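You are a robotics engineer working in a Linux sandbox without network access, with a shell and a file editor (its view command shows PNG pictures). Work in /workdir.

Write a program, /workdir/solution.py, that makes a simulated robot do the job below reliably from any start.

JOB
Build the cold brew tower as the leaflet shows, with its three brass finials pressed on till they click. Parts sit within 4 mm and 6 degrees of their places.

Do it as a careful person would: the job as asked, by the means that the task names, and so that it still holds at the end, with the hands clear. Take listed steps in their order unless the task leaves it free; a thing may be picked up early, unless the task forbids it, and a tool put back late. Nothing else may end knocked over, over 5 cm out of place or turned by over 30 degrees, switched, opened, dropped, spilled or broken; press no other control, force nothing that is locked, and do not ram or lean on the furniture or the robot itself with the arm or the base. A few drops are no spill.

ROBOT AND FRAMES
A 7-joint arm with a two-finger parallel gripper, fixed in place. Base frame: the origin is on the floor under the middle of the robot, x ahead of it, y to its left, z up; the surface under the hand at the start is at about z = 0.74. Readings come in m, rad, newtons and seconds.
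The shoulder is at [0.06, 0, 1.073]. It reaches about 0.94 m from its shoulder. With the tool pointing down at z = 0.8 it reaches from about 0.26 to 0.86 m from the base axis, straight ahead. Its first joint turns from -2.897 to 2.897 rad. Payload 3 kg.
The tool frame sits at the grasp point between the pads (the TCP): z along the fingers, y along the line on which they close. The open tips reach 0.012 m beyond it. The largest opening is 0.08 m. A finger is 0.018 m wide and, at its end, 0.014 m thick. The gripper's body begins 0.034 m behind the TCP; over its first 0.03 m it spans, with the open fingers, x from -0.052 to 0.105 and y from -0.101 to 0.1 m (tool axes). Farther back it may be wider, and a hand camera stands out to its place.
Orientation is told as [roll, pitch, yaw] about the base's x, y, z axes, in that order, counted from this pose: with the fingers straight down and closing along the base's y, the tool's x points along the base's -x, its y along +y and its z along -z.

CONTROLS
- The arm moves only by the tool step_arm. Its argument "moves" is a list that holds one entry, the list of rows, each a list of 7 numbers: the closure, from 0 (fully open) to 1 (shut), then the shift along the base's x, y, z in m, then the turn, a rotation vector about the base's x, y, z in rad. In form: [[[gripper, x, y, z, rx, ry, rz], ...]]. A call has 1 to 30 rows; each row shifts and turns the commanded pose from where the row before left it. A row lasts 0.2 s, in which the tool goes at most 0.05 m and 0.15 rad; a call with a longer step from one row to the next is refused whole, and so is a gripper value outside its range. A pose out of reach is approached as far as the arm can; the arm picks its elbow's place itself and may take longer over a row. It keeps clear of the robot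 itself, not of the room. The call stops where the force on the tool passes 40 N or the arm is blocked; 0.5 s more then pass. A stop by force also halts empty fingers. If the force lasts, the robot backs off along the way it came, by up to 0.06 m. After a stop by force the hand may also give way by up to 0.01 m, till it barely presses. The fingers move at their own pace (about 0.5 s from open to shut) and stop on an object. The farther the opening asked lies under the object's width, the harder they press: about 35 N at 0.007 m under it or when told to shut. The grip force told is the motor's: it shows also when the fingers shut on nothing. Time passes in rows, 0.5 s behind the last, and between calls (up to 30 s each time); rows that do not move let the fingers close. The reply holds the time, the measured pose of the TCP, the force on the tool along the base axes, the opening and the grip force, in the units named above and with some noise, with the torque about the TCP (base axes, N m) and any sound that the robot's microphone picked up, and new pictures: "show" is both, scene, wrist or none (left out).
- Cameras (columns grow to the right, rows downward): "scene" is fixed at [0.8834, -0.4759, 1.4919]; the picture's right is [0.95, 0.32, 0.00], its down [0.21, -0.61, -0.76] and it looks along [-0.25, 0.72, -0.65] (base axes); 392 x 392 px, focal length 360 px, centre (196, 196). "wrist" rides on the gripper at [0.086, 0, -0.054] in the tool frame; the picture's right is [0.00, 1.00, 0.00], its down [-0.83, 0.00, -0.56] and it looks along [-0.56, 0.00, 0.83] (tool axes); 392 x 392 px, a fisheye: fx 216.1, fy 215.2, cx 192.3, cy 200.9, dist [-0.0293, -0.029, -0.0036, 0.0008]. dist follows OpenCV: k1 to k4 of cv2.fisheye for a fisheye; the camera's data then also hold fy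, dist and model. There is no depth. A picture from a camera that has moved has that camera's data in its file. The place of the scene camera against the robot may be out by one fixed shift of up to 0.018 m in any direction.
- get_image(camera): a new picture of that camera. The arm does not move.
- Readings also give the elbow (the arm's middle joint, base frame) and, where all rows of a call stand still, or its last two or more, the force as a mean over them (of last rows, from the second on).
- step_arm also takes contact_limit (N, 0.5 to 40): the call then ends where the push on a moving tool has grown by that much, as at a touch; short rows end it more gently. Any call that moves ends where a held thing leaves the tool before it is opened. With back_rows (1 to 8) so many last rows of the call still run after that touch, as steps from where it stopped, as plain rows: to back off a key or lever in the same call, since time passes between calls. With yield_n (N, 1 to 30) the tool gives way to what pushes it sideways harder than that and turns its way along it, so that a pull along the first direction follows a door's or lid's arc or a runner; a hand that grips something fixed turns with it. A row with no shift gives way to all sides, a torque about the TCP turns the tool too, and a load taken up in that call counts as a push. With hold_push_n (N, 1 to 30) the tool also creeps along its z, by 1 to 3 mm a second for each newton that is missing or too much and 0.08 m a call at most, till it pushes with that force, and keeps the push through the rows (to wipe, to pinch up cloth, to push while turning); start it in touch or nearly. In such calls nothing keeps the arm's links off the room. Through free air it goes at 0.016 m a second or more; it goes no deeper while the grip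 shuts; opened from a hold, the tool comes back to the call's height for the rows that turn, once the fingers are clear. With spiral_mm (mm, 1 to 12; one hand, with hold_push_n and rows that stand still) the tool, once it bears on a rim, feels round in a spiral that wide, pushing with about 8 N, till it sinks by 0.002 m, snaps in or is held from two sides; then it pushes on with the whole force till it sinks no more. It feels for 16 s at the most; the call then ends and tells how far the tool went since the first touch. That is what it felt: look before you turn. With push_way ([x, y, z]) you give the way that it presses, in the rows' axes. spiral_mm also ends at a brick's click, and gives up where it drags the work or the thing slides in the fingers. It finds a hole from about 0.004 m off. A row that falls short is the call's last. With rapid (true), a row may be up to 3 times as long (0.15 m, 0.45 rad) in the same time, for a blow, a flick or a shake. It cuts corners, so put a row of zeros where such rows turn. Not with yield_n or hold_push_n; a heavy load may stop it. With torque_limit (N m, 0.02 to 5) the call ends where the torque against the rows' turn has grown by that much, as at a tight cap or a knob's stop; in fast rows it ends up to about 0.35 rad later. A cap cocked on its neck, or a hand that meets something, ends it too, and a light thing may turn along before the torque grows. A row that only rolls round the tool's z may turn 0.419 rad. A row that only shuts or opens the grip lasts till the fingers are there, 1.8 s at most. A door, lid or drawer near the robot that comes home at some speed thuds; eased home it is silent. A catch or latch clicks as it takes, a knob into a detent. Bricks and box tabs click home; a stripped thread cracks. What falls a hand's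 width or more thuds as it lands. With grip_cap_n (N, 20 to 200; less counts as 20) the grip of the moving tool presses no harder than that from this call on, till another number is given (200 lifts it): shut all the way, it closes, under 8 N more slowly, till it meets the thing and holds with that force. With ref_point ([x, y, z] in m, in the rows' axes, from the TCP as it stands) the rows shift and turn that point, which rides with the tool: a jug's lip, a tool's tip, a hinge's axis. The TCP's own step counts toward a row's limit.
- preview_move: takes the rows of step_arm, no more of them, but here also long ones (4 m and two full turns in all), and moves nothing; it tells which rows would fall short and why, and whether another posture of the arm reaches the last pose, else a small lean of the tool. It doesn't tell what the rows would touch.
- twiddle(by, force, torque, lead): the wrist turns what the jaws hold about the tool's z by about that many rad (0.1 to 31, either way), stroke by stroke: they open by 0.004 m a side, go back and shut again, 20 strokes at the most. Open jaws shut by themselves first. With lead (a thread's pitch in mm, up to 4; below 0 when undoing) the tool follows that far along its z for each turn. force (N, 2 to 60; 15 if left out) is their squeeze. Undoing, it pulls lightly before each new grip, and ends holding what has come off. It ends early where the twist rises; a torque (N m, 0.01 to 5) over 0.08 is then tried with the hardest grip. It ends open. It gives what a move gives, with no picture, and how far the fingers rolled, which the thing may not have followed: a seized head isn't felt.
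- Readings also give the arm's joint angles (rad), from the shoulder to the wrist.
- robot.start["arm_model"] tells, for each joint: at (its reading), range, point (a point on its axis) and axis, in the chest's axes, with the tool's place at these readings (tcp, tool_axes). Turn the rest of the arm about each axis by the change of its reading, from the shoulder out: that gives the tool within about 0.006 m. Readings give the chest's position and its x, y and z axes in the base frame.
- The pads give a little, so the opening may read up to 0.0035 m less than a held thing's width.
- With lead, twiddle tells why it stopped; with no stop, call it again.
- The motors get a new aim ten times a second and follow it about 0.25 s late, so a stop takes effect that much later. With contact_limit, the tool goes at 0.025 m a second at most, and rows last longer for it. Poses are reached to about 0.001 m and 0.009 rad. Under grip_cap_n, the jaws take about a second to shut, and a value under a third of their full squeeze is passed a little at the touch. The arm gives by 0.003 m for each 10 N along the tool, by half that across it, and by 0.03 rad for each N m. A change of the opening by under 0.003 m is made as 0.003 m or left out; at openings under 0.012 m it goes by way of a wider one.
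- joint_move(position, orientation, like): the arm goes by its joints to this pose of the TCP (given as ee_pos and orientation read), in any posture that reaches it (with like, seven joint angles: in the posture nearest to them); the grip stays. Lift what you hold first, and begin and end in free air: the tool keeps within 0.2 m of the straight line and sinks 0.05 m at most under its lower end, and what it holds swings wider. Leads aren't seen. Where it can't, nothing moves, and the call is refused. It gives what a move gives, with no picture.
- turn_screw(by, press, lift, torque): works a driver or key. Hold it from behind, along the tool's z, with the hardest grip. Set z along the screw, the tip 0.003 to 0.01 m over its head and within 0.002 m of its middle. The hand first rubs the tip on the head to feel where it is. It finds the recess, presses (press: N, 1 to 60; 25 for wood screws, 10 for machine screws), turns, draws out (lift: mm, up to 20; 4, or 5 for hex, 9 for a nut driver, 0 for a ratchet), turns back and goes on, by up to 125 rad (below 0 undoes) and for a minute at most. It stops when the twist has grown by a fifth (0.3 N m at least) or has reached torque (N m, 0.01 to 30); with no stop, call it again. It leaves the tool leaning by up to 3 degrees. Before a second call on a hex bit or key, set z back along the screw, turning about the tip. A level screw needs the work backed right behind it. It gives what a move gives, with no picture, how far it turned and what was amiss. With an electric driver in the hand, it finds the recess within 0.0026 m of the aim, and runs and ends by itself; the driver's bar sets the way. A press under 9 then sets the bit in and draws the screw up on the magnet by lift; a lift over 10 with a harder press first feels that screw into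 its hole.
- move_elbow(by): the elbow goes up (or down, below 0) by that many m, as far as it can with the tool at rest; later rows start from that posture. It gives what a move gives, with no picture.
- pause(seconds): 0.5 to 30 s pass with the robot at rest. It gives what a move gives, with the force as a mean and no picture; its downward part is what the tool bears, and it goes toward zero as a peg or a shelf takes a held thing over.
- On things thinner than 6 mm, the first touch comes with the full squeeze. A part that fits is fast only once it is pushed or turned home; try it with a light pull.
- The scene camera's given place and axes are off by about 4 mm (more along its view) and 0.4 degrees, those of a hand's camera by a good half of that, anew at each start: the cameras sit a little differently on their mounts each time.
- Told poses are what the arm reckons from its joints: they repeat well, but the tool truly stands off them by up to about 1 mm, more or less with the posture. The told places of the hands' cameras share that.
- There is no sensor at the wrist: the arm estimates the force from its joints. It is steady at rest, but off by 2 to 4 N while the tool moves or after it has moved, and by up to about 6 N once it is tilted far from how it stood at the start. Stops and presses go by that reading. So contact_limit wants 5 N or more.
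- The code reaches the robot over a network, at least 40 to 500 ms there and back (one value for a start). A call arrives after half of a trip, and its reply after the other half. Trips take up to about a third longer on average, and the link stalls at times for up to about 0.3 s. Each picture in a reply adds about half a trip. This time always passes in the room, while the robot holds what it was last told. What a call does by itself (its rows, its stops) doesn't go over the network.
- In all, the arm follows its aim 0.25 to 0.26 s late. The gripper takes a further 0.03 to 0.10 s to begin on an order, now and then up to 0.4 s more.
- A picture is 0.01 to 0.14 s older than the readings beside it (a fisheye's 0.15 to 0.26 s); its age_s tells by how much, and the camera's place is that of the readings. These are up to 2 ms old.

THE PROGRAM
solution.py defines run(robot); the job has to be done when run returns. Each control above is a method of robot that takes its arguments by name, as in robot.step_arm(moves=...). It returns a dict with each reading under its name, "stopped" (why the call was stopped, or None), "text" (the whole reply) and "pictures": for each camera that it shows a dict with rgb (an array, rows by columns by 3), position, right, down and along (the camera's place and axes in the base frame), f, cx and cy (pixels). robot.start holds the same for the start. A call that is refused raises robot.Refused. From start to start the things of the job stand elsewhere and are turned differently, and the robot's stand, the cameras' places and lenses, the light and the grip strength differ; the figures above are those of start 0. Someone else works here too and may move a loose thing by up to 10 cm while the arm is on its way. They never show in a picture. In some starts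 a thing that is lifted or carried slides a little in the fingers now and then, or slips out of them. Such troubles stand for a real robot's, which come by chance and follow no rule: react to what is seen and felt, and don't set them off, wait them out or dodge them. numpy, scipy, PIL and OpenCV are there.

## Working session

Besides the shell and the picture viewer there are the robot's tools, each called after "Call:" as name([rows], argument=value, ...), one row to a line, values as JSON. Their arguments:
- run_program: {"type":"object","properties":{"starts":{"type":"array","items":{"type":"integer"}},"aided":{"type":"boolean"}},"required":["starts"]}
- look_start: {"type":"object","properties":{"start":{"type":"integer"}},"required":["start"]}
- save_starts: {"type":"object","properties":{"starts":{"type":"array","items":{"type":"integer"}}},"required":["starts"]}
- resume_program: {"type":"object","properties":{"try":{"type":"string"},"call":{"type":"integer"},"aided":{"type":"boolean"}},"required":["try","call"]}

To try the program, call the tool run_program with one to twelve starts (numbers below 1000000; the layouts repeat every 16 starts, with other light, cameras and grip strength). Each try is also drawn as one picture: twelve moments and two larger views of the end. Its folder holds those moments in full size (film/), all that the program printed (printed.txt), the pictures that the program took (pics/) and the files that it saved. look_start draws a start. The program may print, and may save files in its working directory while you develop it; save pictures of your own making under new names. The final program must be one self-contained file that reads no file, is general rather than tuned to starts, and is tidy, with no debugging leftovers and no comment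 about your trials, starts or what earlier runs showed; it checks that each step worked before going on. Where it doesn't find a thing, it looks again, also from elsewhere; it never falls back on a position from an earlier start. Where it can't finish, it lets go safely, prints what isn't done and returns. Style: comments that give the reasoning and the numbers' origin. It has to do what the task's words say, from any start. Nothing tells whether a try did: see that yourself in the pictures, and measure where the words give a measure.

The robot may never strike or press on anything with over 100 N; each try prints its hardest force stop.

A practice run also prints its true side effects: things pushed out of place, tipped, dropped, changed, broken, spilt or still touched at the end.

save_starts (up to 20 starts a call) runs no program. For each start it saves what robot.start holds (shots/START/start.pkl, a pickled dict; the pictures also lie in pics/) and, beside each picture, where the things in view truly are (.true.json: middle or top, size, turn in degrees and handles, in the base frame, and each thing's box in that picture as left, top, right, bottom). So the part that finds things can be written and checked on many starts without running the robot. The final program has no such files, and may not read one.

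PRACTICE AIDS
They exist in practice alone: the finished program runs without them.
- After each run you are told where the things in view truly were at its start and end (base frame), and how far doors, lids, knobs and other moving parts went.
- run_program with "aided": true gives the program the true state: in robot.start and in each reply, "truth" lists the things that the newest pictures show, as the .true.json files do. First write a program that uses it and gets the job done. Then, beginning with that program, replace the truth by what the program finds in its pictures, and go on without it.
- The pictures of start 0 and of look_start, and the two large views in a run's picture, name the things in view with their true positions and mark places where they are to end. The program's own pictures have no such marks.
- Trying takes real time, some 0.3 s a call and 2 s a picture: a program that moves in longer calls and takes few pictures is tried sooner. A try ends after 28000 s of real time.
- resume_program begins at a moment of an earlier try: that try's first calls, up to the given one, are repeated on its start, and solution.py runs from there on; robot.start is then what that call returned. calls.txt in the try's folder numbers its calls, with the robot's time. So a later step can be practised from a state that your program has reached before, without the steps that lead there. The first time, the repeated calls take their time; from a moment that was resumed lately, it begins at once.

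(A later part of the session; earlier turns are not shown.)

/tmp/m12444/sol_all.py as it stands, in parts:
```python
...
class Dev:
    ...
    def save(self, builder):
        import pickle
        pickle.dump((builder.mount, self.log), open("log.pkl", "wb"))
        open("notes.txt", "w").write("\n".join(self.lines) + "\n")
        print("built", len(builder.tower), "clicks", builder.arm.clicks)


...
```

```bash
cd /workdir && md5sum solution.py dev/solution_v8b_final.py && ls runs | tail -20 && ls runs/042_start134 runs/042_start134/pics | head -30 && cat runs/042_start134/printed.txt | tail -20
```

```text
dbf90148036d2e139a3417109bb793cb  solution.py
dbf90148036d2e139a3417109bb793cb  dev/solution_v8b_final.py
041_start122
041_start123
041_start124
041_start125
041_start126
041_start127
041_start128
041_start129
042_start130
042_start131
042_start132
042_start133
042_start134
042_start135
042_start136
042_start137
042_start138
042_start139
042_start140
042_start141
runs/042_start134:
calls.txt
film
film.png
pics
printed.txt
solution.py

runs/042_start134/pics:
000_scene.json
000_scene.png
000_wrist.json
000_wrist.png
001_wrist.json
001_wrist.png
003_wrist.json
003_wrist.png
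004_wrist.json
004_wrist.png
006_wrist.json
006_wrist.png
007_wrist.json
007_wrist.png
009_wrist.json
009_wrist.png
010_wrist.json
010_wrist.png
012_wrist.json
012_wrist.png
013_wrist.json
white lid: the white lid slipped out of the fingers
filter: the filter slipped out of the fingers
filter: the filter is nowhere to be seen
filter: the filter is nowhere to be seen
filter: the filter is nowhere to be seen
filter: the filter is nowhere to be seen
filter: the filter is nowhere to be seen
Not done: gave up on the filter; still to be placed: filter, red lid, beech post 1, beech post 2, beech post 3, upper shelf, finial 1, finial 2, finial 3, water glass, needle, blue lid
```

```bash
cd /workdir && cat src/g_bench.py
```

```text
# --------------------------------------------------------------------------
# Moving about the table and keeping track of what stands on it.
# --------------------------------------------------------------------------

FOUND = 0.55    # map score from which the base is believed
SURE = 0.42     # share of its outline that a part must show to count as found anew


class Bench:
    """The arm with what is known of the table."""

    def __init__(self, robot):
        self.arm = Arm(robot)
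        self.start = robot.start
        self.mount = np.zeros(7)
        self.room = None
        self.parts = []       # all that stands on the table or in the tower
        self.tower = {}       # name -> part, for what is built
        self.held = None      # the part in the hand, in tool axes
        self.haunts = []      # where it comes from and where it is to go
        self.missing = []     # parts that are yet to be found again, each with guesses
        self.way_out = None   # height to rise to before the hand may go sideways
        self.parked = []      # loose parts that have been moved to a better spot
        self.changed = True   # loose parts have moved since the last planning

    def besides(self, *parts):
        """All that could hide the given parts."""
        return without(self.parts, *parts) + ([self.held_part()] if self.held else [])

    def balls(self):
        return hand_balls(max(self.arm.opening, FULL_OPENING * (1 - self.arm.closure)), self.held)

    def held_part(self):
        return in_room(self.held, self.arm.tcp, self.arm.axes)

    def attempt(self, poses, **options):
        """A move that may be stopped; returns why.  Losing the part is trouble."""
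        why = self.arm.move(poses, **options)
        if why and "left the tool" in why:
            # The jaws tell for sure: a sliding post may yet be caught by its pin.
            # With no part held, this is a late word of a loss that they have shown.
            why = self.arm.move(rest=3) or why if self.held else self.arm.move(poses, **options)
        if self.held and self.arm.opening < 0.004:    # the thinnest stem is 0.008
            part, self.held = self.held_part(), None
            floor = max((top for x, y, r, _, top in cylinders_of(self.parts)
                         if apart(part.at, (x, y)) < r and top < part.at[2] + 0.005), default=TABLE)
            self.missing.append((resting(part.kind, part.middle, part.yaw, floor=floor), self.haunts))
            self.arm.jaws(part.shape.width + 0.01)
            raise Trouble(f"the {part.kind} slipped out of the fingers")
        return why

    def go(self, poses, **options):
        why = self.attempt(poses, **options)
        if why:
            raise Trouble(why)

    def feel(self, pose):
        """Toward the pose as fast as a guarded move may go, till something is touched."""
        return self.attempt([pose], step=0.005, contact_limit=TOUCH)

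    def rise(self, pose):
        """Straight up to the pose's height.  After a push, the first try only
        takes the load off, as the commanded pose lies deep."""
        for _ in range(3):
            if self.arm.tcp[2] < pose.tcp[2] - 0.002:
                self.go([replace(pose, tcp=self.arm.pose.at_height(pose.tcp[2]).tcp)], step=0.006)

    def follow(self, path, **options):
        """Go along a path through free air, and 5 cm back if something is there."""
        start = self.arm.pose
        why = self.attempt(path, **options)
        if why:
            path = [start] + path
            reached = np.argmin([np.linalg.norm(pose.tcp - self.arm.tcp) + 0.1 * abs(wrap(pose.yaw - self.arm.pose.yaw))
                                 for pose in path])
            self.attempt(path[max(reached - 2, 0):max(reached, 1)][::-1], step=0.01)
            if "force" in why or "blocked" in why:
                self.room.caution += 0.01
            self.arm.straighten()
            raise Trouble(why)

    def travel(self, goal, **options):
        """Go to a free pose round whatever is in the way."""
        if self.way_out:
            self.rise(self.arm.pose.at_height(self.way_out))
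            self.way_out = None
        up, across, down = self.room.route(self.arm.pose, goal, self.balls(), cylinders_of(self.parts))
        # A repeated pose makes a still row, which keeps the arm from cutting the corner.
        path = up + up[-1:] + across + across[-1:]
        if len(across) > 4:
            self.follow(path)
            self.arm.straighten()
            path = []
        self.follow(path + down + [goal], **options)

    def view(self):
        return View(self.arm.reply, "wrist", self.mount)

    def look(self, pose=None):
        """A wrist picture; it is up to 0.26 s old, so the arm rests first."""
        if pose is None:
            self.go([], rest=1, show="wrist")
        else:
            self.travel(pose, rest=2, show="wrist")
        return self.view()

    def outlook(self, pose, target, lowest, overhead=False):
        """A free pose like the given one, but higher, that has the target in view;
        None if there is none.  Overhead puts the camera as nearly over it as may
        be: from there, an error in height does not turn into one in position."""
        balls, cylinders = self.balls(), cylinders_of(self.parts)
        options = product((1, 0.7, 0.4, 0) if overhead else (0,), np.arange(0, 0.3, 0.015))
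        for share, lift in sorted(options, key=lambda option: option[1] - 0.12 * option[0]):
            found = pose.at_height(lowest + lift).moved(share * (target - pose.camera) * [1, 1, 0]).within_reach()
            if found.possible() and found.sees(target) and self.room.clearance(found, balls, cylinders) > 0.01:
                return found
        return None

    # ---- the survey ----

    def scan(self, stops):
        """Pictures from 0.25 over the table, which is above all loose parts."""
        views = []
        for r, azimuth, twist in stops:
            pose = facing(heading(azimuth) * r + [*SHOULDER[:2], TABLE + 0.25], twist)
            self.go(sweep(self.arm.pose, pose), rest=2, show="wrist")
            views.append(self.view())
        self.arm.straighten()
        return views

    def survey(self):
        """Find the base, calibrate the camera on it and map everything else."""
        views = [View(self.start, camera, self.mount) for camera in ("scene", "wrist")]
        base, score = TableMap(views, SHOULDER, 0.9).find("base", [])
        if score < FOUND:
            views = self.scan((0.55, azimuth, 0) for azimuth in np.arange(1.8, -1.9, -0.6))
            base, score = TableMap(views, SHOULDER, 0.9).find("base", [])
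        if score < FOUND:
            raise Trouble("the base is nowhere to be seen")
        # Three arcs, the last with the camera turned outward, cover all that is in reach
        # round the base.  Neighbouring pictures overlap by more than half.
        fan = polar(base.at)[1] + np.linspace(0.75, -0.75, 5)
        views = self.scan([(0.42, azimuth, 0) for azimuth in fan] + [(0.66, azimuth, 0) for azimuth in fan[::-1]]
                          + [(0.70, azimuth, np.pi) for azimuth in fan])

        base, _ = TableMap(views, base.at, 0.2).find("base", [])
        middle = base.point([[0, 0, 0.026]])
        near = [view for view in views if apart(view.eye, base.at) < 0.27 and view.shows(view.project(middle))[0]]
        mount, base, support = calibrate(near, self.base_in(near, base, []), [], self.mount, 1.0)
        DEV.note("calibrated", mount * 1e3, base.at, base.yaw, support)  #dev
        if support < SEEN:
            raise Trouble("the base's outline does not fit the pictures")
        self.mount = mount
        for view in views:
            view.remount(mount)
        self.tower["base"] = base = replace(base, built=True)
        self.map_table(views, base)

    @staticmethod
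    def base_in(views, base, others):
        """The base's exact place, from a rough one, and the turn at which three
        spots on the pitch circle are darker than the wood round them."""
        nearest = nearest_views(views, base)[0]
        found, _ = measure([nearest], base, others, (0.01, 0.01, 0.01, 0, 0, 0),
                           [(0, span(0.012, 0.002)), (1, span(0.012, 0.002)), (2, span(0.008, 0.004))])
        red = np.log(nearest.rgb[..., 0] + 6)
        spots = cv2.GaussianBlur(red, (0, 0), 1.5) - cv2.GaussianBlur(red, (0, 0), 5)
        yaws = span(np.pi / 3, 0.01)
        holes = found.point(heading(yaws[:, None] + THIRDS) * PITCH + 0.026 * UP)
        return resting("base", found.at, found.yaw + yaws[sample(spots, nearest.project(holes)).sum(1).argmin()])

    def refine_mount(self):
        """Views of the base from four sides and two heights pin the camera's
        mount down at working distance."""
        base, views = self.tower["base"], []
        for twist, height in ((np.pi, 0.2), (np.pi, 0.09), (np.pi / 2, 0.09), (0, 0.09), (-np.pi / 2, 0.09), (0, 0.2)):
            pose = facing(base.at, twist)
            if pose := self.outlook(pose.moved(0.05 * heading(pose.yaw)), base.middle, TABLE + height):
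                views.append(self.look(pose))
                if not self.is_there(base, views[-1], 0.004):
                    raise Trouble("the base did not stay where it was seen")
        self.mount, found, _ = calibrate(views, base, self.besides(base), self.mount, 0.5)
        DEV.note("calibrated", self.mount * 1e3, found.at, found.yaw, _)  #dev
        base.at, base.axes = found.at, found.axes

    def map_table(self, views, base):
        """Find the leaflet, the rack and the loose parts round the base."""
        table = TableMap(views, base.at, 0.6)
        leaflet, score = table.find("leaflet", [])
        self.room = Room(table, leaflet if score > 0.4 else None)    # it may stand out of reach and sight
        rack, _ = table.find("rack", [base])
        self.parts, self.missing = [base, rack, *self.rack_contents(rack, views)], []
        # The hole farthest from the rack is filled first, so no post has to be lifted over another.
        base.axes = turn(max(base.yaw + THIRDS, key=lambda yaw: heading(yaw) @ (base.at - rack.at)))
        for kind in LOOSE_KINDS:
            part, score = table.find(kind, self.parts)
            DEV.note("found", kind, part.at, round(score, 2))  #dev
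            if score < 0.8:    # its colour leaves a doubt, so its outline decides
                part, score = max((fit_standing(nearest_views(views, place)[:3], place, self.parts, 0.008)
                                   for place, _ in table.places(kind, self.parts, 5)), key=lambda fit: fit[1])
                DEV.note("  !! outline", kind, part.at, round(score, 2))  #dev
            if score < SEEN:    # the search then spreads out from the base
                self.missing.append((resting(kind, base.at), []))
            else:
                self.parts.append(resting(kind, part.at, part.yaw))

    def rack_contents(self, rack, views):
        """The rack's outline fits either way round; its posts tell which."""
        views = nearest_views(views, rack)[:4]
        found, _ = measure(views, rack, [], (0.005, 0.005, 0, 0, 0, 0.05),
                           [(0, span(0.008, 0.002)), (1, span(0.008, 0.002)), (5, span(0.08, 0.02))])
        rack.at, rack.axes = found.at, found.axes
        best = (-1, [])
        for flip in (1, -1):
            posts = [Part(kind, rack.point(np.multiply(spot, (flip, flip, 1))), np.eye(3), racked=True)
                     for kind, spot in RACK_PLACES]
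            support = np.mean([measure(views, post, [rack], (0.001, 0.001, 0, 0, 0, 0))[1] for post in posts])
            DEV.note("rack", flip, support)  #dev
            best = max(best, (support, posts), key=lambda b: b[0])
        return best[1]

    # ---- keeping track ----

    @staticmethod
    def locate(part, view, others):
        """The part as a close view shows it, and the share of its outline that was found."""
        turns = part.kind in PERIODS or part.lying
        search = [(0, span(0.007, 0.001)), (1, span(0.007, 0.001))] + [(5, span(0.06, 0.03))] * int(turns)
        spread = (0.004, 0.004, 0.0006, 0, 0, 0.05 * turns)
        found, support = measure([view], part, others, spread, search, pivot=part.middle)
        DEV.fit("locate", view, part, found, support, others)  #dev
        return replace(found, at=np.r_[found.at[:2], part.at[2]]), support

    def is_there(self, part, view, within, adopt=False):
        """Whether the part is within so much of its believed place.  If not, or if
        told to, it takes the place where it is seen; if it is gone, it is sought."""
        before = part.middle
        found, support = self.locate(part, view, self.besides(part))
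        if support < SEEN:
            self.find_again(part)
        elif adopt or apart(before, found.middle) > within:
            part.at, part.axes = found.at, found.axes
        return np.linalg.norm(before - part.middle) < within

    def neighbours_there(self, part, view):
        """Make sure that the loose parts round this one are still where they were,
        as the hand is about to pass close by them."""
        return all(self.is_there(other, view, 0.006) for other in without(self.parts, part)
                   if other.kind in LOOSE_KINDS and not other.built and apart(other.at, part.at) < 0.2
                   and in_sight(view, other, self.besides(other)) > 0.45)

    def search_stops(self, middle):
        """The middle, then rings round it: someone moves a thing by up to 0.1, and
        a fallen post may roll on to the table's end."""
        stops = np.array([middle + r * heading(angle) for r, count in ((0, 1), (0.1, 3), (0.27, 6), (0.5, 10))
                          for angle in np.arange(count) * 2 * np.pi / count]) * [1, 1, 0] + TABLE * UP
        reach = np.hypot(*(stops - SHOULDER)[:, :2].T)
        return stops[(self.room.from_edge(stops) > -0.05) & (reach > 0.34) & (reach < 1.0)]

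    def search(self, part, others, guesses):
        """Look down on one stop after another, from over the tallest loose part,
        until something fits the part's outline and still does from close by."""
        views, doubted = [], []
        for stop in self.search_stops(part.middle):
            if not (pose := self.outlook(facing(stop, 0.0), stop, TABLE + max(part.shape.height + 0.06, 0.21))):
                continue
            views.append(self.look(pose))
            found, support = recognise(views[-3:], part, others, self.room, stop, 0.22, guesses)
            DEV.note("again", part.kind, found.middle, "lean %.2f sup %.2f" % (found.lean, support))  #dev
            if support < SEEN or any(apart(found.middle, place) < 0.01 for place in doubted):
                continue
            # Its height shows between a view from aside, across a rod, and one from overhead.
            pose = facing(found.middle, wrap(found.yaw + np.pi / 2 - polar(found.middle)[1], np.pi) * found.lying)
            lowest = max(found.cylinders()[:, 4].max() + 0.03, TABLE + 0.1)
            poses = [self.outlook(pose.moved(-0.04 * heading(pose.yaw)), found.middle, lowest),
                     self.outlook(pose, found.middle, lowest, overhead=True)]
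            views += [self.look(pose) for pose in poses if pose]
            doubted.append(found.middle)
            found, support = recognise(views[-2:], part, others, self.room, found.middle, 0.1, [found])
            DEV.note("again close", part.kind, found.middle, "lean %.2f yaw %.2f sup %.2f" % (found.lean, found.yaw, support))  #dev
            if support >= SURE and max(self.locate(found, view, others)[1] for view in views[-2:]) >= SEEN:
                return self.base_in(views, found, others) if part.kind == "base" else found
        raise Trouble(f"the {part.kind} is nowhere to be seen")

    def find_again(self, part, guesses=()):
        """Find a part that has fallen or has been moved.  The tower moves as a whole,
        and so does the rack with what stands in it."""
        group = list(self.tower.values()) if part.built else [part]
        if part.racked:
            group = loose("rack", self.parts) + [other for other in self.parts if other.racked]
        before = as_one(group) if part.built or part.racked else replace(part)
        found = self.search(before, without(self.parts, *group), [before, *guesses])
        if part.built or part.racked:
            carry_along(group, before, found)
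        else:
            part.at, part.axes, part.racked = found.at, found.axes, found.racked
        if part not in self.parts:
            self.parts.append(part)
        if np.linalg.norm(before.middle - found.middle) > 0.01 or found.lying:
            self.changed, self.parked = True, []


def carry_along(group, before, after):
    """Move the parts of a group over the table as one of them has moved."""
    rotation, origin, goal = turn(after.yaw - before.yaw), before.at, np.r_[after.at[:2], before.at[2]]
    for member in group:
        member.at, member.axes = goal + rotation @ (member.at - origin), rotation @ member.axes
```

```bash
cd /workdir && cat src/c_map.py; cat dev/ld.py; cat dev/t5.py
```

```text
# --------------------------------------------------------------------------
# Finding things on the table, to within a few millimetres.
# --------------------------------------------------------------------------

CELL = 0.002           # of the map: about one pixel, seen from the survey's height
SEEN = 0.33            # share of an outline that must lie on edges; chance gives up to 0.27
LEAFLET_HALF = 0.21    # the leaflet is an A3 sheet that leans back by 30 degrees

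RODS = ("walnut post", "beech post", "needle", "filter")
# Bigger and plainer things come first, as each find blanks out its place.
LOOSE_KINDS = ["shelf", "shelf", "red lid", "blue lid", "coaster", "white lid", "grounds glass",
               "water glass", "filter", "finial", "finial", "finial", "carafe"]


def ramp(value, low, high):
    return np.clip((value - low) / (high - low), 0, 1)


def tints(rgb):
    """Warmth (red over blue), greenness and lightness as logarithms, so that
    light and colour cast only add a constant to them."""
    red, green, blue = np.moveaxis(np.log(rgb + 6), -1, 0)
    return np.stack([red - blue, green - (red + blue) / 2, (red + green + blue) / 3], -1)


def mean_over(image, inside, reach):
    """Mean of the image over a figure round each cell; inside(x, y) draws it."""
    kernel = inside(*np.meshgrid(*[span(CELL * np.ceil(reach / CELL), CELL)] * 2)).astype(np.float32)
    return cv2.filter2D(image.astype(np.float32), -1, kernel / kernel.sum())


def ring_mean(image, inner, outer):
    return mean_over(image, lambda x, y: (np.hypot(x, y) >= inner) & (np.hypot(x, y) <= outer), outer)


def box_mean(image, yaw, xs, ys):
    def inside(x, y):
        along, across = x * np.cos(yaw) + y * np.sin(yaw), y * np.cos(yaw) - x * np.sin(yaw)
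        return (along >= xs[0]) & (along <= xs[1]) & (across >= ys[0]) & (across <= ys[1])
    return mean_over(image, inside, np.hypot(np.abs(xs).max(), np.abs(ys).max()))


class TableMap:
    """Views laid over each other as seen from straight above.  What is at the
    chosen height comes out sharp; colours are told against the table's."""

    def __init__(self, views, middle, reach):
        x, y = np.meshgrid(middle[0] + span(reach, CELL), middle[1] + span(reach, CELL))
        self.cells = np.stack([x, y, np.full_like(x, TABLE)], -1)
        self.views = [(view, self.against_table(view)) for view in views]
        self.layers = {}

    @staticmethod
    def against_table(view):
        """The table is the one large bluish surface under the camera."""
        colours = tints(view.rgb)
        under = np.stack(np.meshgrid(span(0.6, 0.01), span(0.6, 0.01), [0.0]), -1)[:, :, 0]
        uv = view.project(under * (view.eye[2] - TABLE + 0.1) / 0.4 + [*view.eye[:2], TABLE])
        seen = sample(colours, uv)[view.shows(uv)]
        cool = np.percentile(seen[:, 0], 10)
        return colours - np.median(seen[np.abs(seen[:, 0] - cool) < 0.1], 0)

    def layer(self, height):
        """Warmth, greenness and lightness on a level plane; near views count most."""
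        if height not in self.layers:
            total, weights = np.zeros(self.cells.shape, np.float32), np.zeros(self.cells.shape[:2], np.float32)
            for view, colours in self.views:
                reach = 2.5 * (view.eye[2] - TABLE)
                near = np.ix_(np.abs(self.cells[:, 0, 1] - view.eye[1]) < reach,
                              np.abs(self.cells[0, :, 0] - view.eye[0]) < reach)
                points = self.cells[near] + height * UP
                if points.size:
                    uv = view.project(points)
                    weight = view.shows(uv) * (0.3 / np.linalg.norm(points - view.eye, axis=-1)) ** 4
                    total[near] += weight[..., None] * sample(colours, uv)
                    weights[near] += weight
            unseen = weights == 0
            total[unseen], weights[unseen] = (0.3, 0, -2), 1    # nothing in the kit is this dark
            self.layers[height] = np.moveaxis(total / weights[..., None], -1, 0)
        return self.layers[height]

    def bare(self, height=0.0):
        warm, _, light = self.layer(height)
        return ramp(np.abs(warm), 0.18, 0.09) * ramp(light, -1.2, -0.9)

    def walnut(self, height):
        warm, green, light = self.layer(height)
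        return ramp(warm, 0.22, 0.4) * ramp(green, 0.0, -0.025) * ramp(green, -0.2, -0.13) * ramp(light, 0.2, 0.0)

    def band(self, signal, r):
        """How much a thin circle stands out on both sides, all the way round."""
        stands_out = []
        for middle in np.arange(8) * np.pi / 4:
            inner, on, outer = (
                mean_over(signal, lambda x, y: (np.abs(np.hypot(x, y) - radius) < 0.0014)
                          & (np.abs(wrap(np.arctan2(y, x) - middle)) < np.pi / 8), r + 0.006)
                for radius in (r - 0.0045, r, r + 0.0045))
            stands_out.append(on - np.maximum(inner, outer))
        return np.sort(stands_out, 0)[1:-1].mean(0)

    def score(self, kind, yaw):
        """How well the kind fits at each cell: about 1 on it, about 0 elsewhere.
        Radii and heights are those of the shapes; each colour limit lies between
        the table's colour and that of the material."""
        if kind == "base":
            return ring_mean(self.walnut(0.026), 0, 0.085) - ring_mean(self.walnut(0.026), 0.1, 0.115)
        if kind == "shelf":
            wood = self.walnut(0.012)
            arms = np.min([box_mean(wood, yaw + third, (0.04, 0.078), (-0.012, 0.012)) for third in THIRDS], 0)
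            gaps = np.mean([box_mean(wood, yaw + third, (-0.075, -0.05), (-0.02, 0.02)) for third in THIRDS], 0)
            return (arms + ring_mean(wood, 0.026, 0.038)) / 2 - (gaps + ring_mean(wood, 0, 0.014)) / 2
        if kind == "rack":
            warm, green, _ = self.layer(0.024)
            wood = ramp(warm, 0.4, 0.65) * ramp(green, -0.05, -0.01)
            return (2 * box_mean(wood, yaw, (-0.1, 0.1), (-0.05, 0.05))
                    - 1.6 * box_mean(wood, yaw, (-0.115, 0.115), (-0.065, 0.065)))
        if kind == "leaflet":    # the middle of its foot line, with yaw pointing into it
            warm, _, light = self.layer(0.0)
            paper = ramp(warm, 0.1, 0.2) * ramp(light, -0.05, 0.15)    # so are floor and wall, beyond the table
            return (box_mean(paper, yaw, (0, 0.03), (-LEAFLET_HALF, LEAFLET_HALF)) * (self.inland > 0.05)
                    * box_mean(self.bare(), yaw, (-0.02, 0), (-LEAFLET_HALF, LEAFLET_HALF)))
        shape = SHAPES[kind]
        r = shape.solid[0][2]
        if shape.clear:
            warm, green, _ = self.layer(round(np.mean([edge[0][0, 2] for edge in shape.edges[:2]]), 3))
            signal = {"carafe": 40 * warm, "grounds glass": 10 * warm - 20 * green,
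                      "water glass": -20 * warm - 20 * green}[kind]
            green = self.layer(0.03)[1]    # the glass itself is a little greener than the table
            tint = ramp(ring_mean(green, 0, r) - np.minimum(ring_mean(green, r + 0.01, r + 0.025), 0.01), -0.004, 0.012)
            band = self.band(signal, r) * (0.2 + 0.8 * tint if kind == "carafe" else 1)
            disc = ramp(ring_mean(green, 0.012, r) - np.maximum(ring_mean(green, r + 0.004, r + 0.015), 0), 0, 0.03)
            return (np.maximum(band, 0) + 0.5 * disc) * ramp(ring_mean(self.bare(), 0, 0.05), 0.15, 0.45)
        if shape.height > 0.1:    # only on its axis is a post wood or brass at every height
            slices = [ramp(self.layer(height)[0], 0.2, 0.4) for height in (0.025, 0.06, 0.095)]
            return (np.min([ring_mean(cut, 0, 0.7 * r) for cut in slices], 0)
                    - np.min([ring_mean(cut, r + 0.005, r + 0.012) for cut in slices], 0))
        height = {"filter": 0.004, "finial": 0.012}.get(kind, 0.016)
        warm, green, light = self.layer(height)
        pale = ramp(warm, 0.08, 0.15) * ramp(warm, 0.5, 0.35)
        material = {"red lid": ramp(warm, 0.3, 0.6) * ramp(green, -0.12, -0.2),
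                    "blue lid": ramp(warm, -0.15, -0.3),
                    "coaster": ramp(warm, 0.5, 0.68) * ramp(green, -0.05, -0.015),
                    "white lid": pale * ramp(light, 0.1, 0.35),
                    "filter": pale * ramp(light, -0.5, -0.25),
                    "finial": ramp(warm, 0.35, 0.65) * ramp(green, -0.01, 0.04)}[kind]
        hole = 0.009 if kind.endswith("lid") else 0
        return (ring_mean(material, hole, r - 0.001) - ring_mean(material, r + 0.004, r + 0.012)) \
            * ramp(ring_mean(self.bare(), r + 0.01, r + 0.03), 0.1, 0.3)

    @cached_property
    def inland(self):
        """Distance from each cell to the table's edge; negative off the table."""
        bare = cv2.morphologyEx((self.bare() > 0.5).astype(np.uint8), cv2.MORPH_OPEN, np.ones((9, 9), np.uint8))
        patches = cv2.findContours(bare, cv2.RETR_EXTERNAL, cv2.CHAIN_APPROX_SIMPLE)[0]
        top = np.zeros_like(bare)
        cv2.fillConvexPoly(top, cv2.convexHull(max(patches, key=cv2.contourArea)), 1)
        return CELL * (cv2.distanceTransform(top, cv2.DIST_L2, 5) - cv2.distanceTransform(1 - top, cv2.DIST_L2, 5))

    def room(self, cylinders):
        """Distance from each cell to the nearest of the cylinders."""
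        room = np.full(self.cells.shape[:2], 1.0)
        for x, y, r, _, _ in cylinders:
            room = np.minimum(room, np.hypot(self.cells[..., 0] - x, self.cells[..., 1] - y) - r)
        return room

    def peaks(self, scores, yaws, count, length=0.0):
        """The best few distinct places for a thing so long, each with its yaw and score."""
        best, found = np.max(scores, 0), []
        for _ in range(count):
            cell = np.unravel_index(best.argmax(), best.shape)
            yaw = yaws[np.argmax([score[cell] for score in scores])]
            found.append((self.cells[cell], yaw, best[cell]))
            axis = self.cells[cell] + span(length / 2, 0.005)[:, None] * heading(yaw)
            best[self.room([(x, y, 0.012, 0, 0) for x, y, _ in axis]) < 0] = -np.inf
        return found

    def places(self, kind, others, count, yaws=None):
        """The likeliest places for the kind that are not taken by others, with their scores."""
        yaws = np.arange(0, PERIODS.get(kind, 0.1), 0.2) if yaws is None else yaws
        allowed = self.room(cylinders_of(others)) > SHAPES[kind].solid[0][2] - 0.005
        scores = [self.score(kind, yaw) * allowed for yaw in yaws]
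        return [(resting(kind, cell, yaw), score) for cell, yaw, score in self.peaks(scores, yaws, count)]

    def find(self, kind, others):
        """The best place for the kind, and its score."""
        best = self.places(kind, others, 1)[0]
        return self.places(kind, others, 1, best[0].yaw + span(0.09, 0.03))[0] if kind in PERIODS else best

    def rods(self, kind, others, room, count):
        """Where the newest view shows two parallel edges, as far apart as the sides
        of the kind when it lies on the table, with something strange between them."""
        (view, colours), shape = self.views[-1], SHAPES[kind]
        _, _, r, bottom, top = shape.walls[0]
        axis = self.cells + (resting(kind, SHOULDER, 0, *shape.lies).middle[2] - TABLE) * UP
        weight = np.array([(1 + 0.7 * strangeness(view, colours, row, others, room)) * view.shows(view.project(row))
                           for row in axis])
        weight *= room.is_free(self.cells)
        yaws, scores = np.arange(60) * np.pi / 60, []
        for fan in yaws.reshape(-1, 5):    # an edge's direction need only be right to 0.1 rad
            across = np.cross(heading(fan[2]), axis - view.eye)
            across *= r / np.linalg.norm(across, axis=-1, keepdims=True)
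            left, right = view.project(axis + across), view.project(axis - across)
            normal = (left - right) / (np.linalg.norm(left - right, axis=-1, keepdims=True) + 1e-9)
            both = np.sqrt(view.evidence(left, normal) * view.evidence(right, normal)) * weight
            scores += [box_mean(both, yaw, np.array([-0.5, 0.5]) * (top - bottom), (-0.0011, 0.0011)) for yaw in fan]
        offset = (shape.height - top - bottom) / 2
        return [resting(kind, cell + offset * heading(way), way, *shape.lies)
                for cell, yaw, _ in self.peaks(scores, yaws, count, shape.height) for way in (yaw, yaw + np.pi)]


def strangeness(view, colours, points, others, room):
    """1 where the view shows wood or metal at the points although their sight lines
    end on the bare table, -1 where it shows the table, 0 where it cannot tell."""
    uv = view.project(points)
    ground = view.eye + (points - view.eye) * (TABLE - view.eye[2]) / (points[:, 2:] - view.eye[2])
    bare = room.is_free(ground) & ~hidden(ground, view.eye, cylinders_of(others) + [0, 0, 0.002, -0.01, 0.002])
    warm = ramp(sample(colours, uv)[:, 0], 0.08, 0.25)
    return view.shows(uv) * (warm * bare - (1 - warm) * ~hidden(points, view.eye, cylinders_of(others)))


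def nearest_views(views, part):
    return sorted(views, key=lambda view: apart(view.eye, part.at))


def fit_standing(views, part, others, reach):
    """Measure a part that stands on a known floor, so far from where it is believed."""
    turns = part.kind in PERIODS
    search = [(0, span(reach, 0.002)), (1, span(reach, 0.002))] + [(5, span(0.12, 0.04))] * turns
    return measure(views, part, others, (0.01, 0.01, 0.0006, 0, 0, 0.1 * turns), search)


def fit_lying(views, part, others):
    """Measure a part that lies flat; its ends are known less well than its sides."""
    length = part.shape.height
    search = [(0, span(0.25 * length, 0.0025)), (1, span(0.006, 0.002)), (5, span(0.015, 0.003) / length)]
    return measure(views, part, others, (0.02, 0.004, 0.0006, 0, 0, 0.2), search, turn(part.yaw), part.middle)


def toppled(place):
    """The ways in which a squat part may lie, about where it seems to stand."""
    return [resting(place.kind, place.at, yaw, lean) for lean in place.shape.lies
            for yaw in np.arange(0, 2 * np.pi, 0.014 / place.shape.height)]


def propped(rod, eye):
    """The ways in which a rod may rest that only seems to lie flat from eye: with
    one end raised, or on top of a shelf, the base or the rack."""
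    ends, ways = np.array([0, rod.shape.height])[:, None] * UP, []
    for lean, floor in [(np.pi / 2 + tilt, 0) for tilt in span(0.425, 0.05)] + [(np.pi / 2, 0.012), (np.pi / 2, 0.025)]:
        heights = resting(rod.kind, eye, 0, lean, TABLE + floor).point(ends)[:, 2:]
        sights = rod.point(ends) - eye
        foot, top = eye + sights * (heights - eye[2]) / sights[:, 2:]
        ways.append(resting(rod.kind, (foot + top) / 2, np.arctan2(*(top - foot)[1::-1]), lean, TABLE + floor))
    return ways


def likeliest(views, ways, others, room, aside):
    """The two best of some ways to lie, each shifted to where it fits best."""
    tried = []
    for part in ways:
        frame, search = turn(part.yaw), [(0, span(0.25 * part.shape.height, 0.0025)), (1, span(aside, 0.002))]
        merit, change = try_placings(views, part, others, search, frame)[0]
        tried.append((merit, nudged(part, change, frame, part.at)))
    return [part for _, part in sorted(tried, key=lambda way: -way[0]) if can_be(part, others, room)][:2]


def can_be(part, others, room):
    """Whether a part could rest so.  A known part may have lent it its edges, and
    then the two are in one place.  A lying part cannot run through another, and
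    a propped one needs something to lean on."""
    rivals = [other for other in others if other.shape.clear == part.shape.clear or part.lying]
    x, y, r, bottom, top = cylinders_of(rivals).T
    axis = part.point(np.linspace(0, part.shape.height, 21)[:, None] * UP)
    out = np.hypot(axis[:, :1] - x, axis[:, 1:2] - y) - r
    over = np.maximum(axis[:, 2:] - top, bottom - axis[:, 2:])
    middle_taken = (np.maximum(out + 0.2 * r, over)[10] < 0).any()
    if middle_taken or part.lowest < TABLE - 0.004 or not room.is_free(axis[10:11])[0]:
        return False
    flat = part.lowest < TABLE + 0.004 and any(abs(part.lean - lean) < 0.03 for lean in part.shape.lies)
    return not part.lying or -0.003 < np.maximum(out, over).min() < (1 if flat else part.shape.width / 2 + 0.004)


def recognise(views, part, others, room, middle, reach, guesses):
    """The pose of the part that puts most of its outline on edges, and the share
    that does.  Guesses are tried, and what the map shows round the middle."""
    table, shape = TableMap(views, middle, reach), part.shape
    fits = [fit_lying(views, guess, others) if guess.lying else fit_standing(views, guess, others, 0.016)
            for guess in guesses]
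    for place, _ in table.places(part.kind, others, 3):
        yaw = part.yaw + wrap(place.yaw - part.yaw, PERIODS[part.kind]) if part.kind in PERIODS else 0.0
        fits.append(fit_standing(views, replace(place, axes=turn(yaw), shape=shape), others, 0.008))
        if part.kind not in RODS:    # about as broad as long, so its colour shows it lying too
            fits += [fit_lying(views, way, others)
                     for way in likeliest(nearest_views(views, place)[:1], toppled(place), others, room, 0.016)]
    for rod in table.rods(part.kind, others, room, 3) if part.kind in RODS else ():
        fits.append(fit_lying(views, rod, others))
        for way in likeliest(views, propped(rod, views[-1].eye), others, room, 0.002):
            found, support = measure(views, way, others, (0.01, 0.004, 0.002, 0, 0.03, 0.1),
                                     frame=turn(way.yaw), pivot=way.middle)
            fits.append((found, support - 0.04))    # more freedom always fits a little better
    rated = [(10.0, (part, 0.0))]    # under 10 points more than chance prove nothing
    for found, support in (fit for fit in fits if can_be(fit[0], others, room)):
        points = sum(len(visible_outline(view, found, others)[0]) for view in views)
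        if part.kind in RODS and points:
            # Their edges are weak in their own shadow.  Their colour makes up for
            # that, and tells the long pin from the short tenon.
            axis = found.point(np.arange(0.001, shape.height, SPACING)[:, None] * UP)
            support += 0.4 * sum(strangeness(*seen, axis, others, room).sum() for seen in table.views) / points - 0.06
        rated.append(((support - SEEN) * points, (found, support)))
    DEV.rated(rated)  #dev
    return max(rated, key=lambda rating: rating[0])[1]
import sys,glob,json,os,pickle; sys.path.insert(0,'/workdir'); sys.path.insert(0,'/workdir/dev')
import numpy as np, cv2
from mont import mont
np.set_printoptions(suppress=True,precision=2,linewidth=170)
src=''.join(open(f).read() for f in sorted(glob.glob('/workdir/src/*.py')))
src+=open('/workdir/dev/devlog.py').read(); os.makedirs('/tmp/m%d'%os.getpid(),exist_ok=True); open('/tmp/m%d/sol_all.py'%os.getpid(),'w').write(src); sys.path.insert(0,'/tmp/m%d'%os.getpid())
from sol_all import *
import sol_all as S
print=real_print
CT=np.array([0.086,0,-0.054]); CA=np.array([[0,1,0],[-.8266,0,-.5628],[-.5628,0,.8266]])
def loadreply(path,opening=0.08):
    c=json.load(open(path.replace('.png','.json'))); c['rgb']=cv2.imread(path)[...,::-1].copy()
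    cam='wrist' if 'wrist' in path else 'scene'
    R=np.array([c['right'],c['down'],c['along']]).T@CA; u,_,vt=np.linalg.svd(R); R=u@vt
    return {'pictures':{cam:c},'ee_pos':np.array(c['position'])-R@CT,'orientation':Rotation.from_matrix(R@FINGERS_DOWN).as_euler('xyz'),'opening':opening}
def loadview(path,mount=np.zeros(7),opening=0.08):
    return View(loadreply(path,opening),'wrist' if 'wrist' in path else 'scene',mount)
def overlay(view,parts,others=(),scale=3,box=None,mask=False,gain=1.0):
    im=(view.rgb[...,::-1]*gain).clip(0,255)
    if mask: im=im*(0.6+0.4*view.free[...,None])
    im=cv2.resize(im.astype(np.uint8),None,fx=scale,fy=scale,interpolation=cv2.INTER_CUBIC); U=[]
    for k,p in enumerate(parts):
        pts,_=visible_outline(view,p,[o for o in others if o is not p]); uv=view.project(p.point(pts)); U.append(uv)
        for q in uv: cv2.circle(im,(int((q[0]+.5)*scale*8-4),int((q[1]+.5)*scale*8-4)),5,[(0,255,0),(0,255,255),(255,0,255)][k%3],-1,cv2.LINE_AA,3)
    if box:
        uv=np.vstack(U); m=np.clip((uv.min(0)+uv.max(0))/2 if len(uv) else np.array([196,196]),box/2,392-box/2); a=((m-box/2)*scale).astype(int); im=im[a[1]:a[1]+int(box*scale),a[0]:a[0]+int(box*scale)]
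    return im
NAMES={'round tower base':'base','long walnut post':'walnut post','short beech post':'beech post','three-armed shelf':'shelf','cork coaster':'coaster','straight glass carafe':'carafe','white drip lid':'white lid','short grounds glass':'grounds glass','stemmed steel filter':'filter','red shower lid':'red lid','tall water glass':'water glass'}
"""t5.py a b : dry-run the planner and the routes on saved layouts"""
from ld import *
import time
class FakeRobot: Refused=KeyError; start={'opening':.08,'ee_pos':[.15,.48,1.07],'orientation':[0,0,0]}
LEAF={4:(.824,.353,.66),5:(.714,.467,.90),6:(.917,.325,.91),14:(.849,.431,.71),15:(.846,.329,.67)}
def world(d,name='walnut post 1'):
    B=Builder(FakeRobot); B.room=Room.__new__(Room); B.room.caution=0
    if os.path.exists(d+'/world.pkl'):
        P,c,i,l=pickle.load(open(d+'/world.pkl','rb')); B.parts=[Part(*p) for p in P]
        B.room.cells=c.astype(float); B.room.inland=i; B.room.leaflet=Part('leaflet',*l)
    else:
        S.RESUME=(d.split('/')[-1],name); DEV.restore(B)
    for p in B.parts: p.racked=bool(not p.built and p.at[2]>TABLE+.003 and not p.lying)
    if (k:=int(d.split('start')[1])%16) in LEAF: B.room.leaflet=resting('leaflet',np.array([*LEAF[k][:2],0]),LEAF[k][2])
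    B.tower=B.tower or {'base':B.parts[0]}; B.parts[0].built=True; B.planner=Planner(B.room,B.steps); return B
WORLDS=[d for d in sorted(glob.glob('/workdir/runs/029_start*')) if d[-2:]!='49']+['/workdir/runs/'+x for x in ('031_start65','026_start44','026_start45','025_start62','025_start63')]
if __name__=='__main__':
  for d in WORLDS[int(sys.argv[1]):int(sys.argv[2])]:
    B=world(d); P=B.planner; t0=time.time(); out=[]
    for _ in range(10):
        c=P.clearing(B.parts,B.tower,B.parked)
        if c is None: break
        p,st=c; spot=st.place; _,g,pose=P.plan([p],B.parts,st,spot); out.append('PARK %s r%.2f p%.0f ->r%.2f'%(p.kind,polar(p.at)[0],np.degrees(g.pitch),polar(spot.at)[0])); B.parts.remove(p); B.parts.append(spot); B.parked.append(spot)
    t1=time.time()
    for st in B.steps:
        seat=st.seat(B.tower); pl=P.plan(loose(st.kind,B.parts),B.parts,st,seat)
        if pl is None: out.append('NONE '+st.name); p=loose(st.kind,B.parts)[0]
        else:
            p,g,pose=pl; c=B.room.shaft(pose,lift_for(p),hand_balls(g.opening),cylinders_of(B.besides(p)))
            if abs(g.pitch)>.2 or c<.008 or g.arm: out.append('%s r%.2f p%.0f t%.1f c%.0f%s'%(st.name,polar(p.at)[0],np.degrees(g.pitch),pose.twist,c*1e3,' A' if g.arm else ''))
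        B.parts.remove(p); B.parts.append(seat); B.tower[st.name]=seat
    print(int(d[-2:])%16,'t %.0f %.0f'%(t1-t0,time.time()-t1),'; '.join(out))
```

```bash
cd /workdir && python3 -c "
from PIL import Image
ims=[Image.open(f'runs/042_start134/pics/{n}_wrist.png').convert('RGB').resize((588,588),Image.LANCZOS) for n in (282,284,287)]
W=Image.new('RGB',(588*3,588))
for i,m in enumerate(ims): W.paste(m,(588*i,0))
W.save('/tmp/f134.png')"
```

```text
(no output)
```

View /tmp/f134.png

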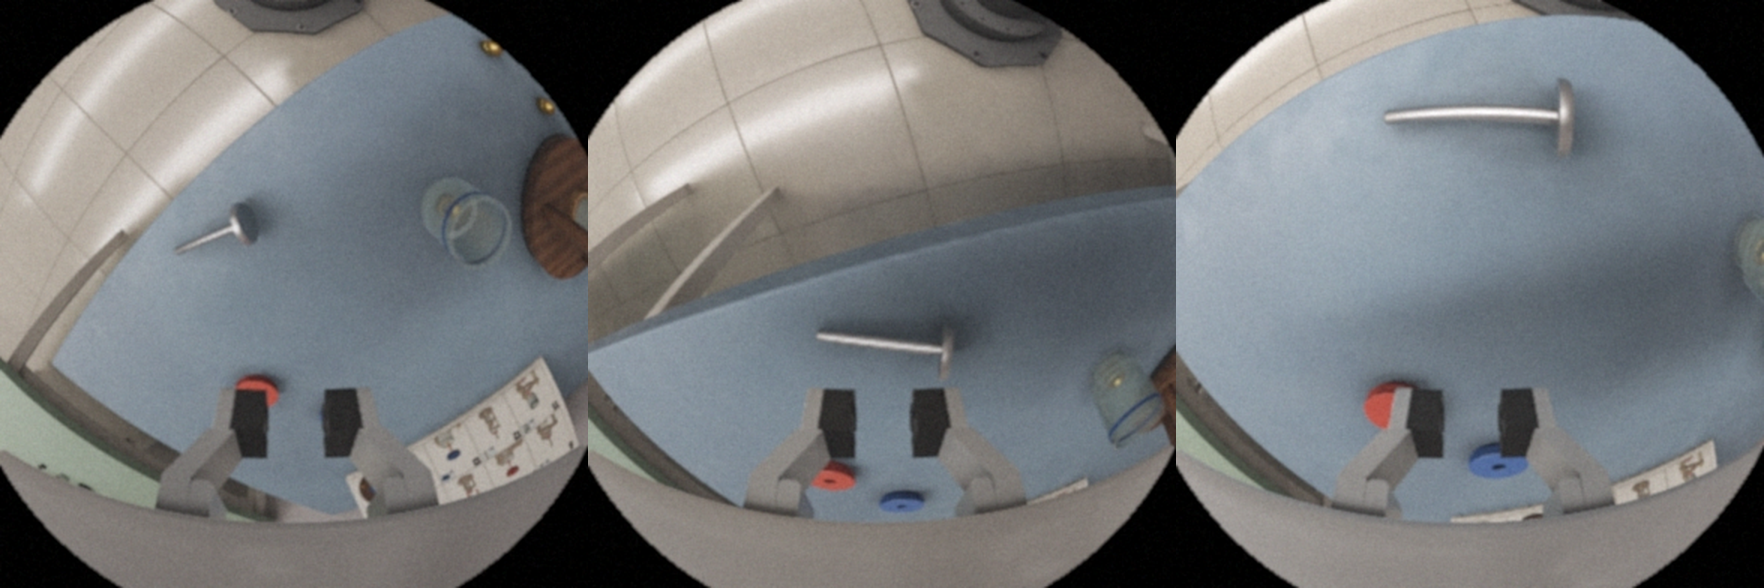

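```bash
cd /workdir && cat dev/devlog.py | head -120; grep -n "filter" src/a_shapes.py; sed -n 1,400p src/a_shapes.py | sed -n '/^def resting/,/^def [a-z_]*(/p'; ls runs/041_start118 runs/038_start102; grep -n "calibrated" runs/041_start118/log.txt | head
```

```text
class Dev:
    def __init__(self):
        self.lines, self.said, self.pending, self.truth = [], 0, None, None
        self.log, self.clock, self.calls, self.states, self.sizes = [], 0, 0, {}, []
        np.set_printoptions(suppress=True, precision=3, linewidth=200)

    def note(self, *words):
        if self.sizes:
            words, self.sizes = words + ("servo", *self.sizes), []
        line = " ".join(map(str, ["%5.0f" % self.clock, *[np.round(w, 4) if isinstance(w, float) else w for w in words]]))
        if "again close" in line and self.truth:
            t = min(self.truth, key=lambda t: np.linalg.norm(np.subtract(t["centre"], words[2])))
            line += " T %s %s %s" % (t["name"].split()[-1], t["centre"], t.get("tilt"))
        self.lines.append(line)
        if LOUD or (any(k in line for k in ("!!", "SLID")) and not DROPS and "snap" not in line and "left the tool" not in line):
            self.said += 1
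            if self.said < 9: real_print(line[:125])

    def hand(self, tag, b, view, fits, found):
        tcp, axes = b.arm.tcp, b.arm.axes
        self.fit(tag, view, in_room(b.last_seen, tcp, axes), in_room(found, tcp, axes), 0.0, b.parts, turn(b.arm.pose.yaw))
        self.lines[-1] += " pts " + str([round(float(f[0])) for f in fits])
        if np.linalg.norm((found.at - b.last_seen.at)[::2]) > 1e-6:
            self.note("SLID", found.kind, tag, (found.at - b.last_seen.at) * 1e3, [round(float(f[0])) for f in fits])

    def call(self, arm, rows, guard):
        r = arm.reply
        self.clock = r["clock"]
        if r.get("truth"):
            self.truth = r["truth"]["things"] if isinstance(r["truth"], dict) else r["truth"]
            self.log.append(("truth", self.clock, self.truth))
        self.reply = {k: v for k, v in r.items() if k not in ("pictures", "truth")}
        self.log.append(("call", self.reply, guard, np.sum(rows, 0)))
        known = {"stopped", "text", "clock", "ee_pos", "orientation", "ft_force", "mean force", "wrist_torque", "opening",
                 "finger_force", "joint angles", "elbow", "pictures", "truth", "chest position", "chest axes",
                 "joints allow a turn about the tool's z of", "stops so far", "hardest press of base, trunk or arm so far"}
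        extra = {k: v for k, v in r.items() if k not in known and not k.startswith('stopped')}
        if extra or (r["stopped"] and "contact_limit" not in guard):
            self.note("  !!", r["stopped"], extra, np.round(r["joint angles"], 2))

    def fit(self, tag, view, before, after, support, others, frame=np.eye(3)):
        pack = lambda p: (p.kind, p.at.copy(), p.axes.copy())
        self.log.append(("fit", tag, np.array(view.picture["position"]), self.reply, pack(before), pack(after), support,
                         [pack(o) for o in others]))
        rot = Rotation.from_matrix(after.axes @ before.axes.T).as_rotvec() @ frame
        self.note("  %-6s %-13s sup %.2f d" % (tag, after.kind, support), np.round((after.at - before.at) @ frame * 1e3, 1), np.round(rot * 1e3))

    def rated(self, rated):
        best = sorted(rated, key=lambda r: -r[0])[:4]
        self.note("  rated", *["%.0f/%.2f(%.3f %.3f %.3f y%.2f l%.2f)" % (m, f[1], *f[0].middle, f[0].yaw, f[0].lean) for m, f in best])

    def drop(self, b, step):
        """Practice: let the part go somewhere along its carry, to try the recovery."""
        if step.place or not DROPS.get(step.name):
            return
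        low, high = DROPS[step.name].pop(0)
        self.pending = [np.random.default_rng(int(abs(b.arm.tcp[0]) * 1e6)).integers(low, high + 1), b]

    def dropping(self, thing, k):
        rows, (n, b) = np.array(k["moves"][0]), self.pending
        if b.held is None:
            self.pending = None
            return thing(**k)
        if len(rows) < n + 2 and "contact_limit" not in k:
            self.pending[0] = max(n - len(rows), 0)
            return thing(**k)
        self.pending = None
        if "contact_limit" in k:
            return thing(**k)
        rows = rows[:n + 2]
        rows[-2:, 0] = 1 - (b.held.shape.width + 0.008) / FULL_OPENING
        first = thing(moves=[rows.tolist() + [[rows[-1, 0], 0, 0, 0.02, 0, 0, 0]]])
        reply = dict(thing(moves=[[[1.0, 0, 0, 0, 0, 0, 0]] * 3]))
        self.note("  !! DROP", b.held.kind, n, in_room(b.held, np.array(first["ee_pos"]), tool_axes(first)).at - 0.02 * UP, first.get("heard"), reply["opening"])
        reply["stopped"] = "the held thing left the tool"
        return reply

    def trace(self, size):
        self.sizes.append(round(size * 1e3, 1))

    def wrap(self, robot):
        dev = self
        self.__init__()

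        class Counting:
            def __getattr__(_, name):
                thing = getattr(robot, name)
                if not callable(thing) or name == "Refused":
                    return thing

                def call(**k):
                    reply = dev.dropping(thing, k) if dev.pending and name == "step_arm" else thing(**k)
                    dev.calls += 1
                    return reply
                return call
        return Counting()

    def checkpoint(self, b, name):
        import pickle
        pack = lambda p: (p.kind, p.at.copy(), p.axes.copy(), p.built, p.racked)
        index = lambda p: [i for i, q in enumerate(b.parts) if q is p][0]
        self.states[name] = dict(calls=self.calls, mount=b.mount, parts=[pack(p) for p in b.parts],
                                 tower={k: index(p) for k, p in b.tower.items()}, parked=[index(p) for p in b.parked if p in b.parts],
                                 arm=(b.arm.closure, b.arm.aim_tcp, b.arm.aim_axes))
        self.states["room"] = (b.room.cells[0, 0], b.room.inland.astype(np.float16), b.room.leaflet and pack(b.room.leaflet))
        pickle.dump(self.states, open("states.pkl", "wb"))
        self.note("=== %s (call %d)" % (name, self.calls))
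        return name == STOP_AT

    def restore(self, b):
        import pickle
        if not RESUME:
            return False
        self.states = pickle.load(open("/workdir/runs/%s/states.pkl" % RESUME[0], "rb"))
        s = self.states[RESUME[1]]
        self.calls, b.mount, b.parts = s["calls"], s["mount"], [Part(*p) for p in s["parts"]]
        b.tower, b.parked = {k: b.parts[i] for k, i in s["tower"].items()}, [b.parts[i] for i in s["parked"]]
        b.arm.closure, b.arm.aim_tcp, b.arm.aim_axes = s["arm"]; b.changed = len(b.tower) == 1
158:def filter_shape():
219:    "filter": filter_shape(),
def resting(kind, middle, yaw=0.0, lean=0.0, floor=TABLE):
    """A part that rests on a level floor, with its top leaning toward yaw."""
    part = Part(kind, np.zeros(3), turn(yaw, lean))
    part.at = np.r_[middle[:2] - part.middle[:2], floor - (part.lowest if lean else 0)]
    return part


def cylinders_of(parts):
runs/038_start102:
calls.txt
film
film.png
log.pkl
notes.txt
pics
printed.txt
solution.py
states.pkl

runs/041_start118:
calls.txt
film
film.png
log.pkl
notes.txt
pics
printed.txt
solution.py
states.pklgrep: runs/041_start118/log.txt: No such file or directory
```

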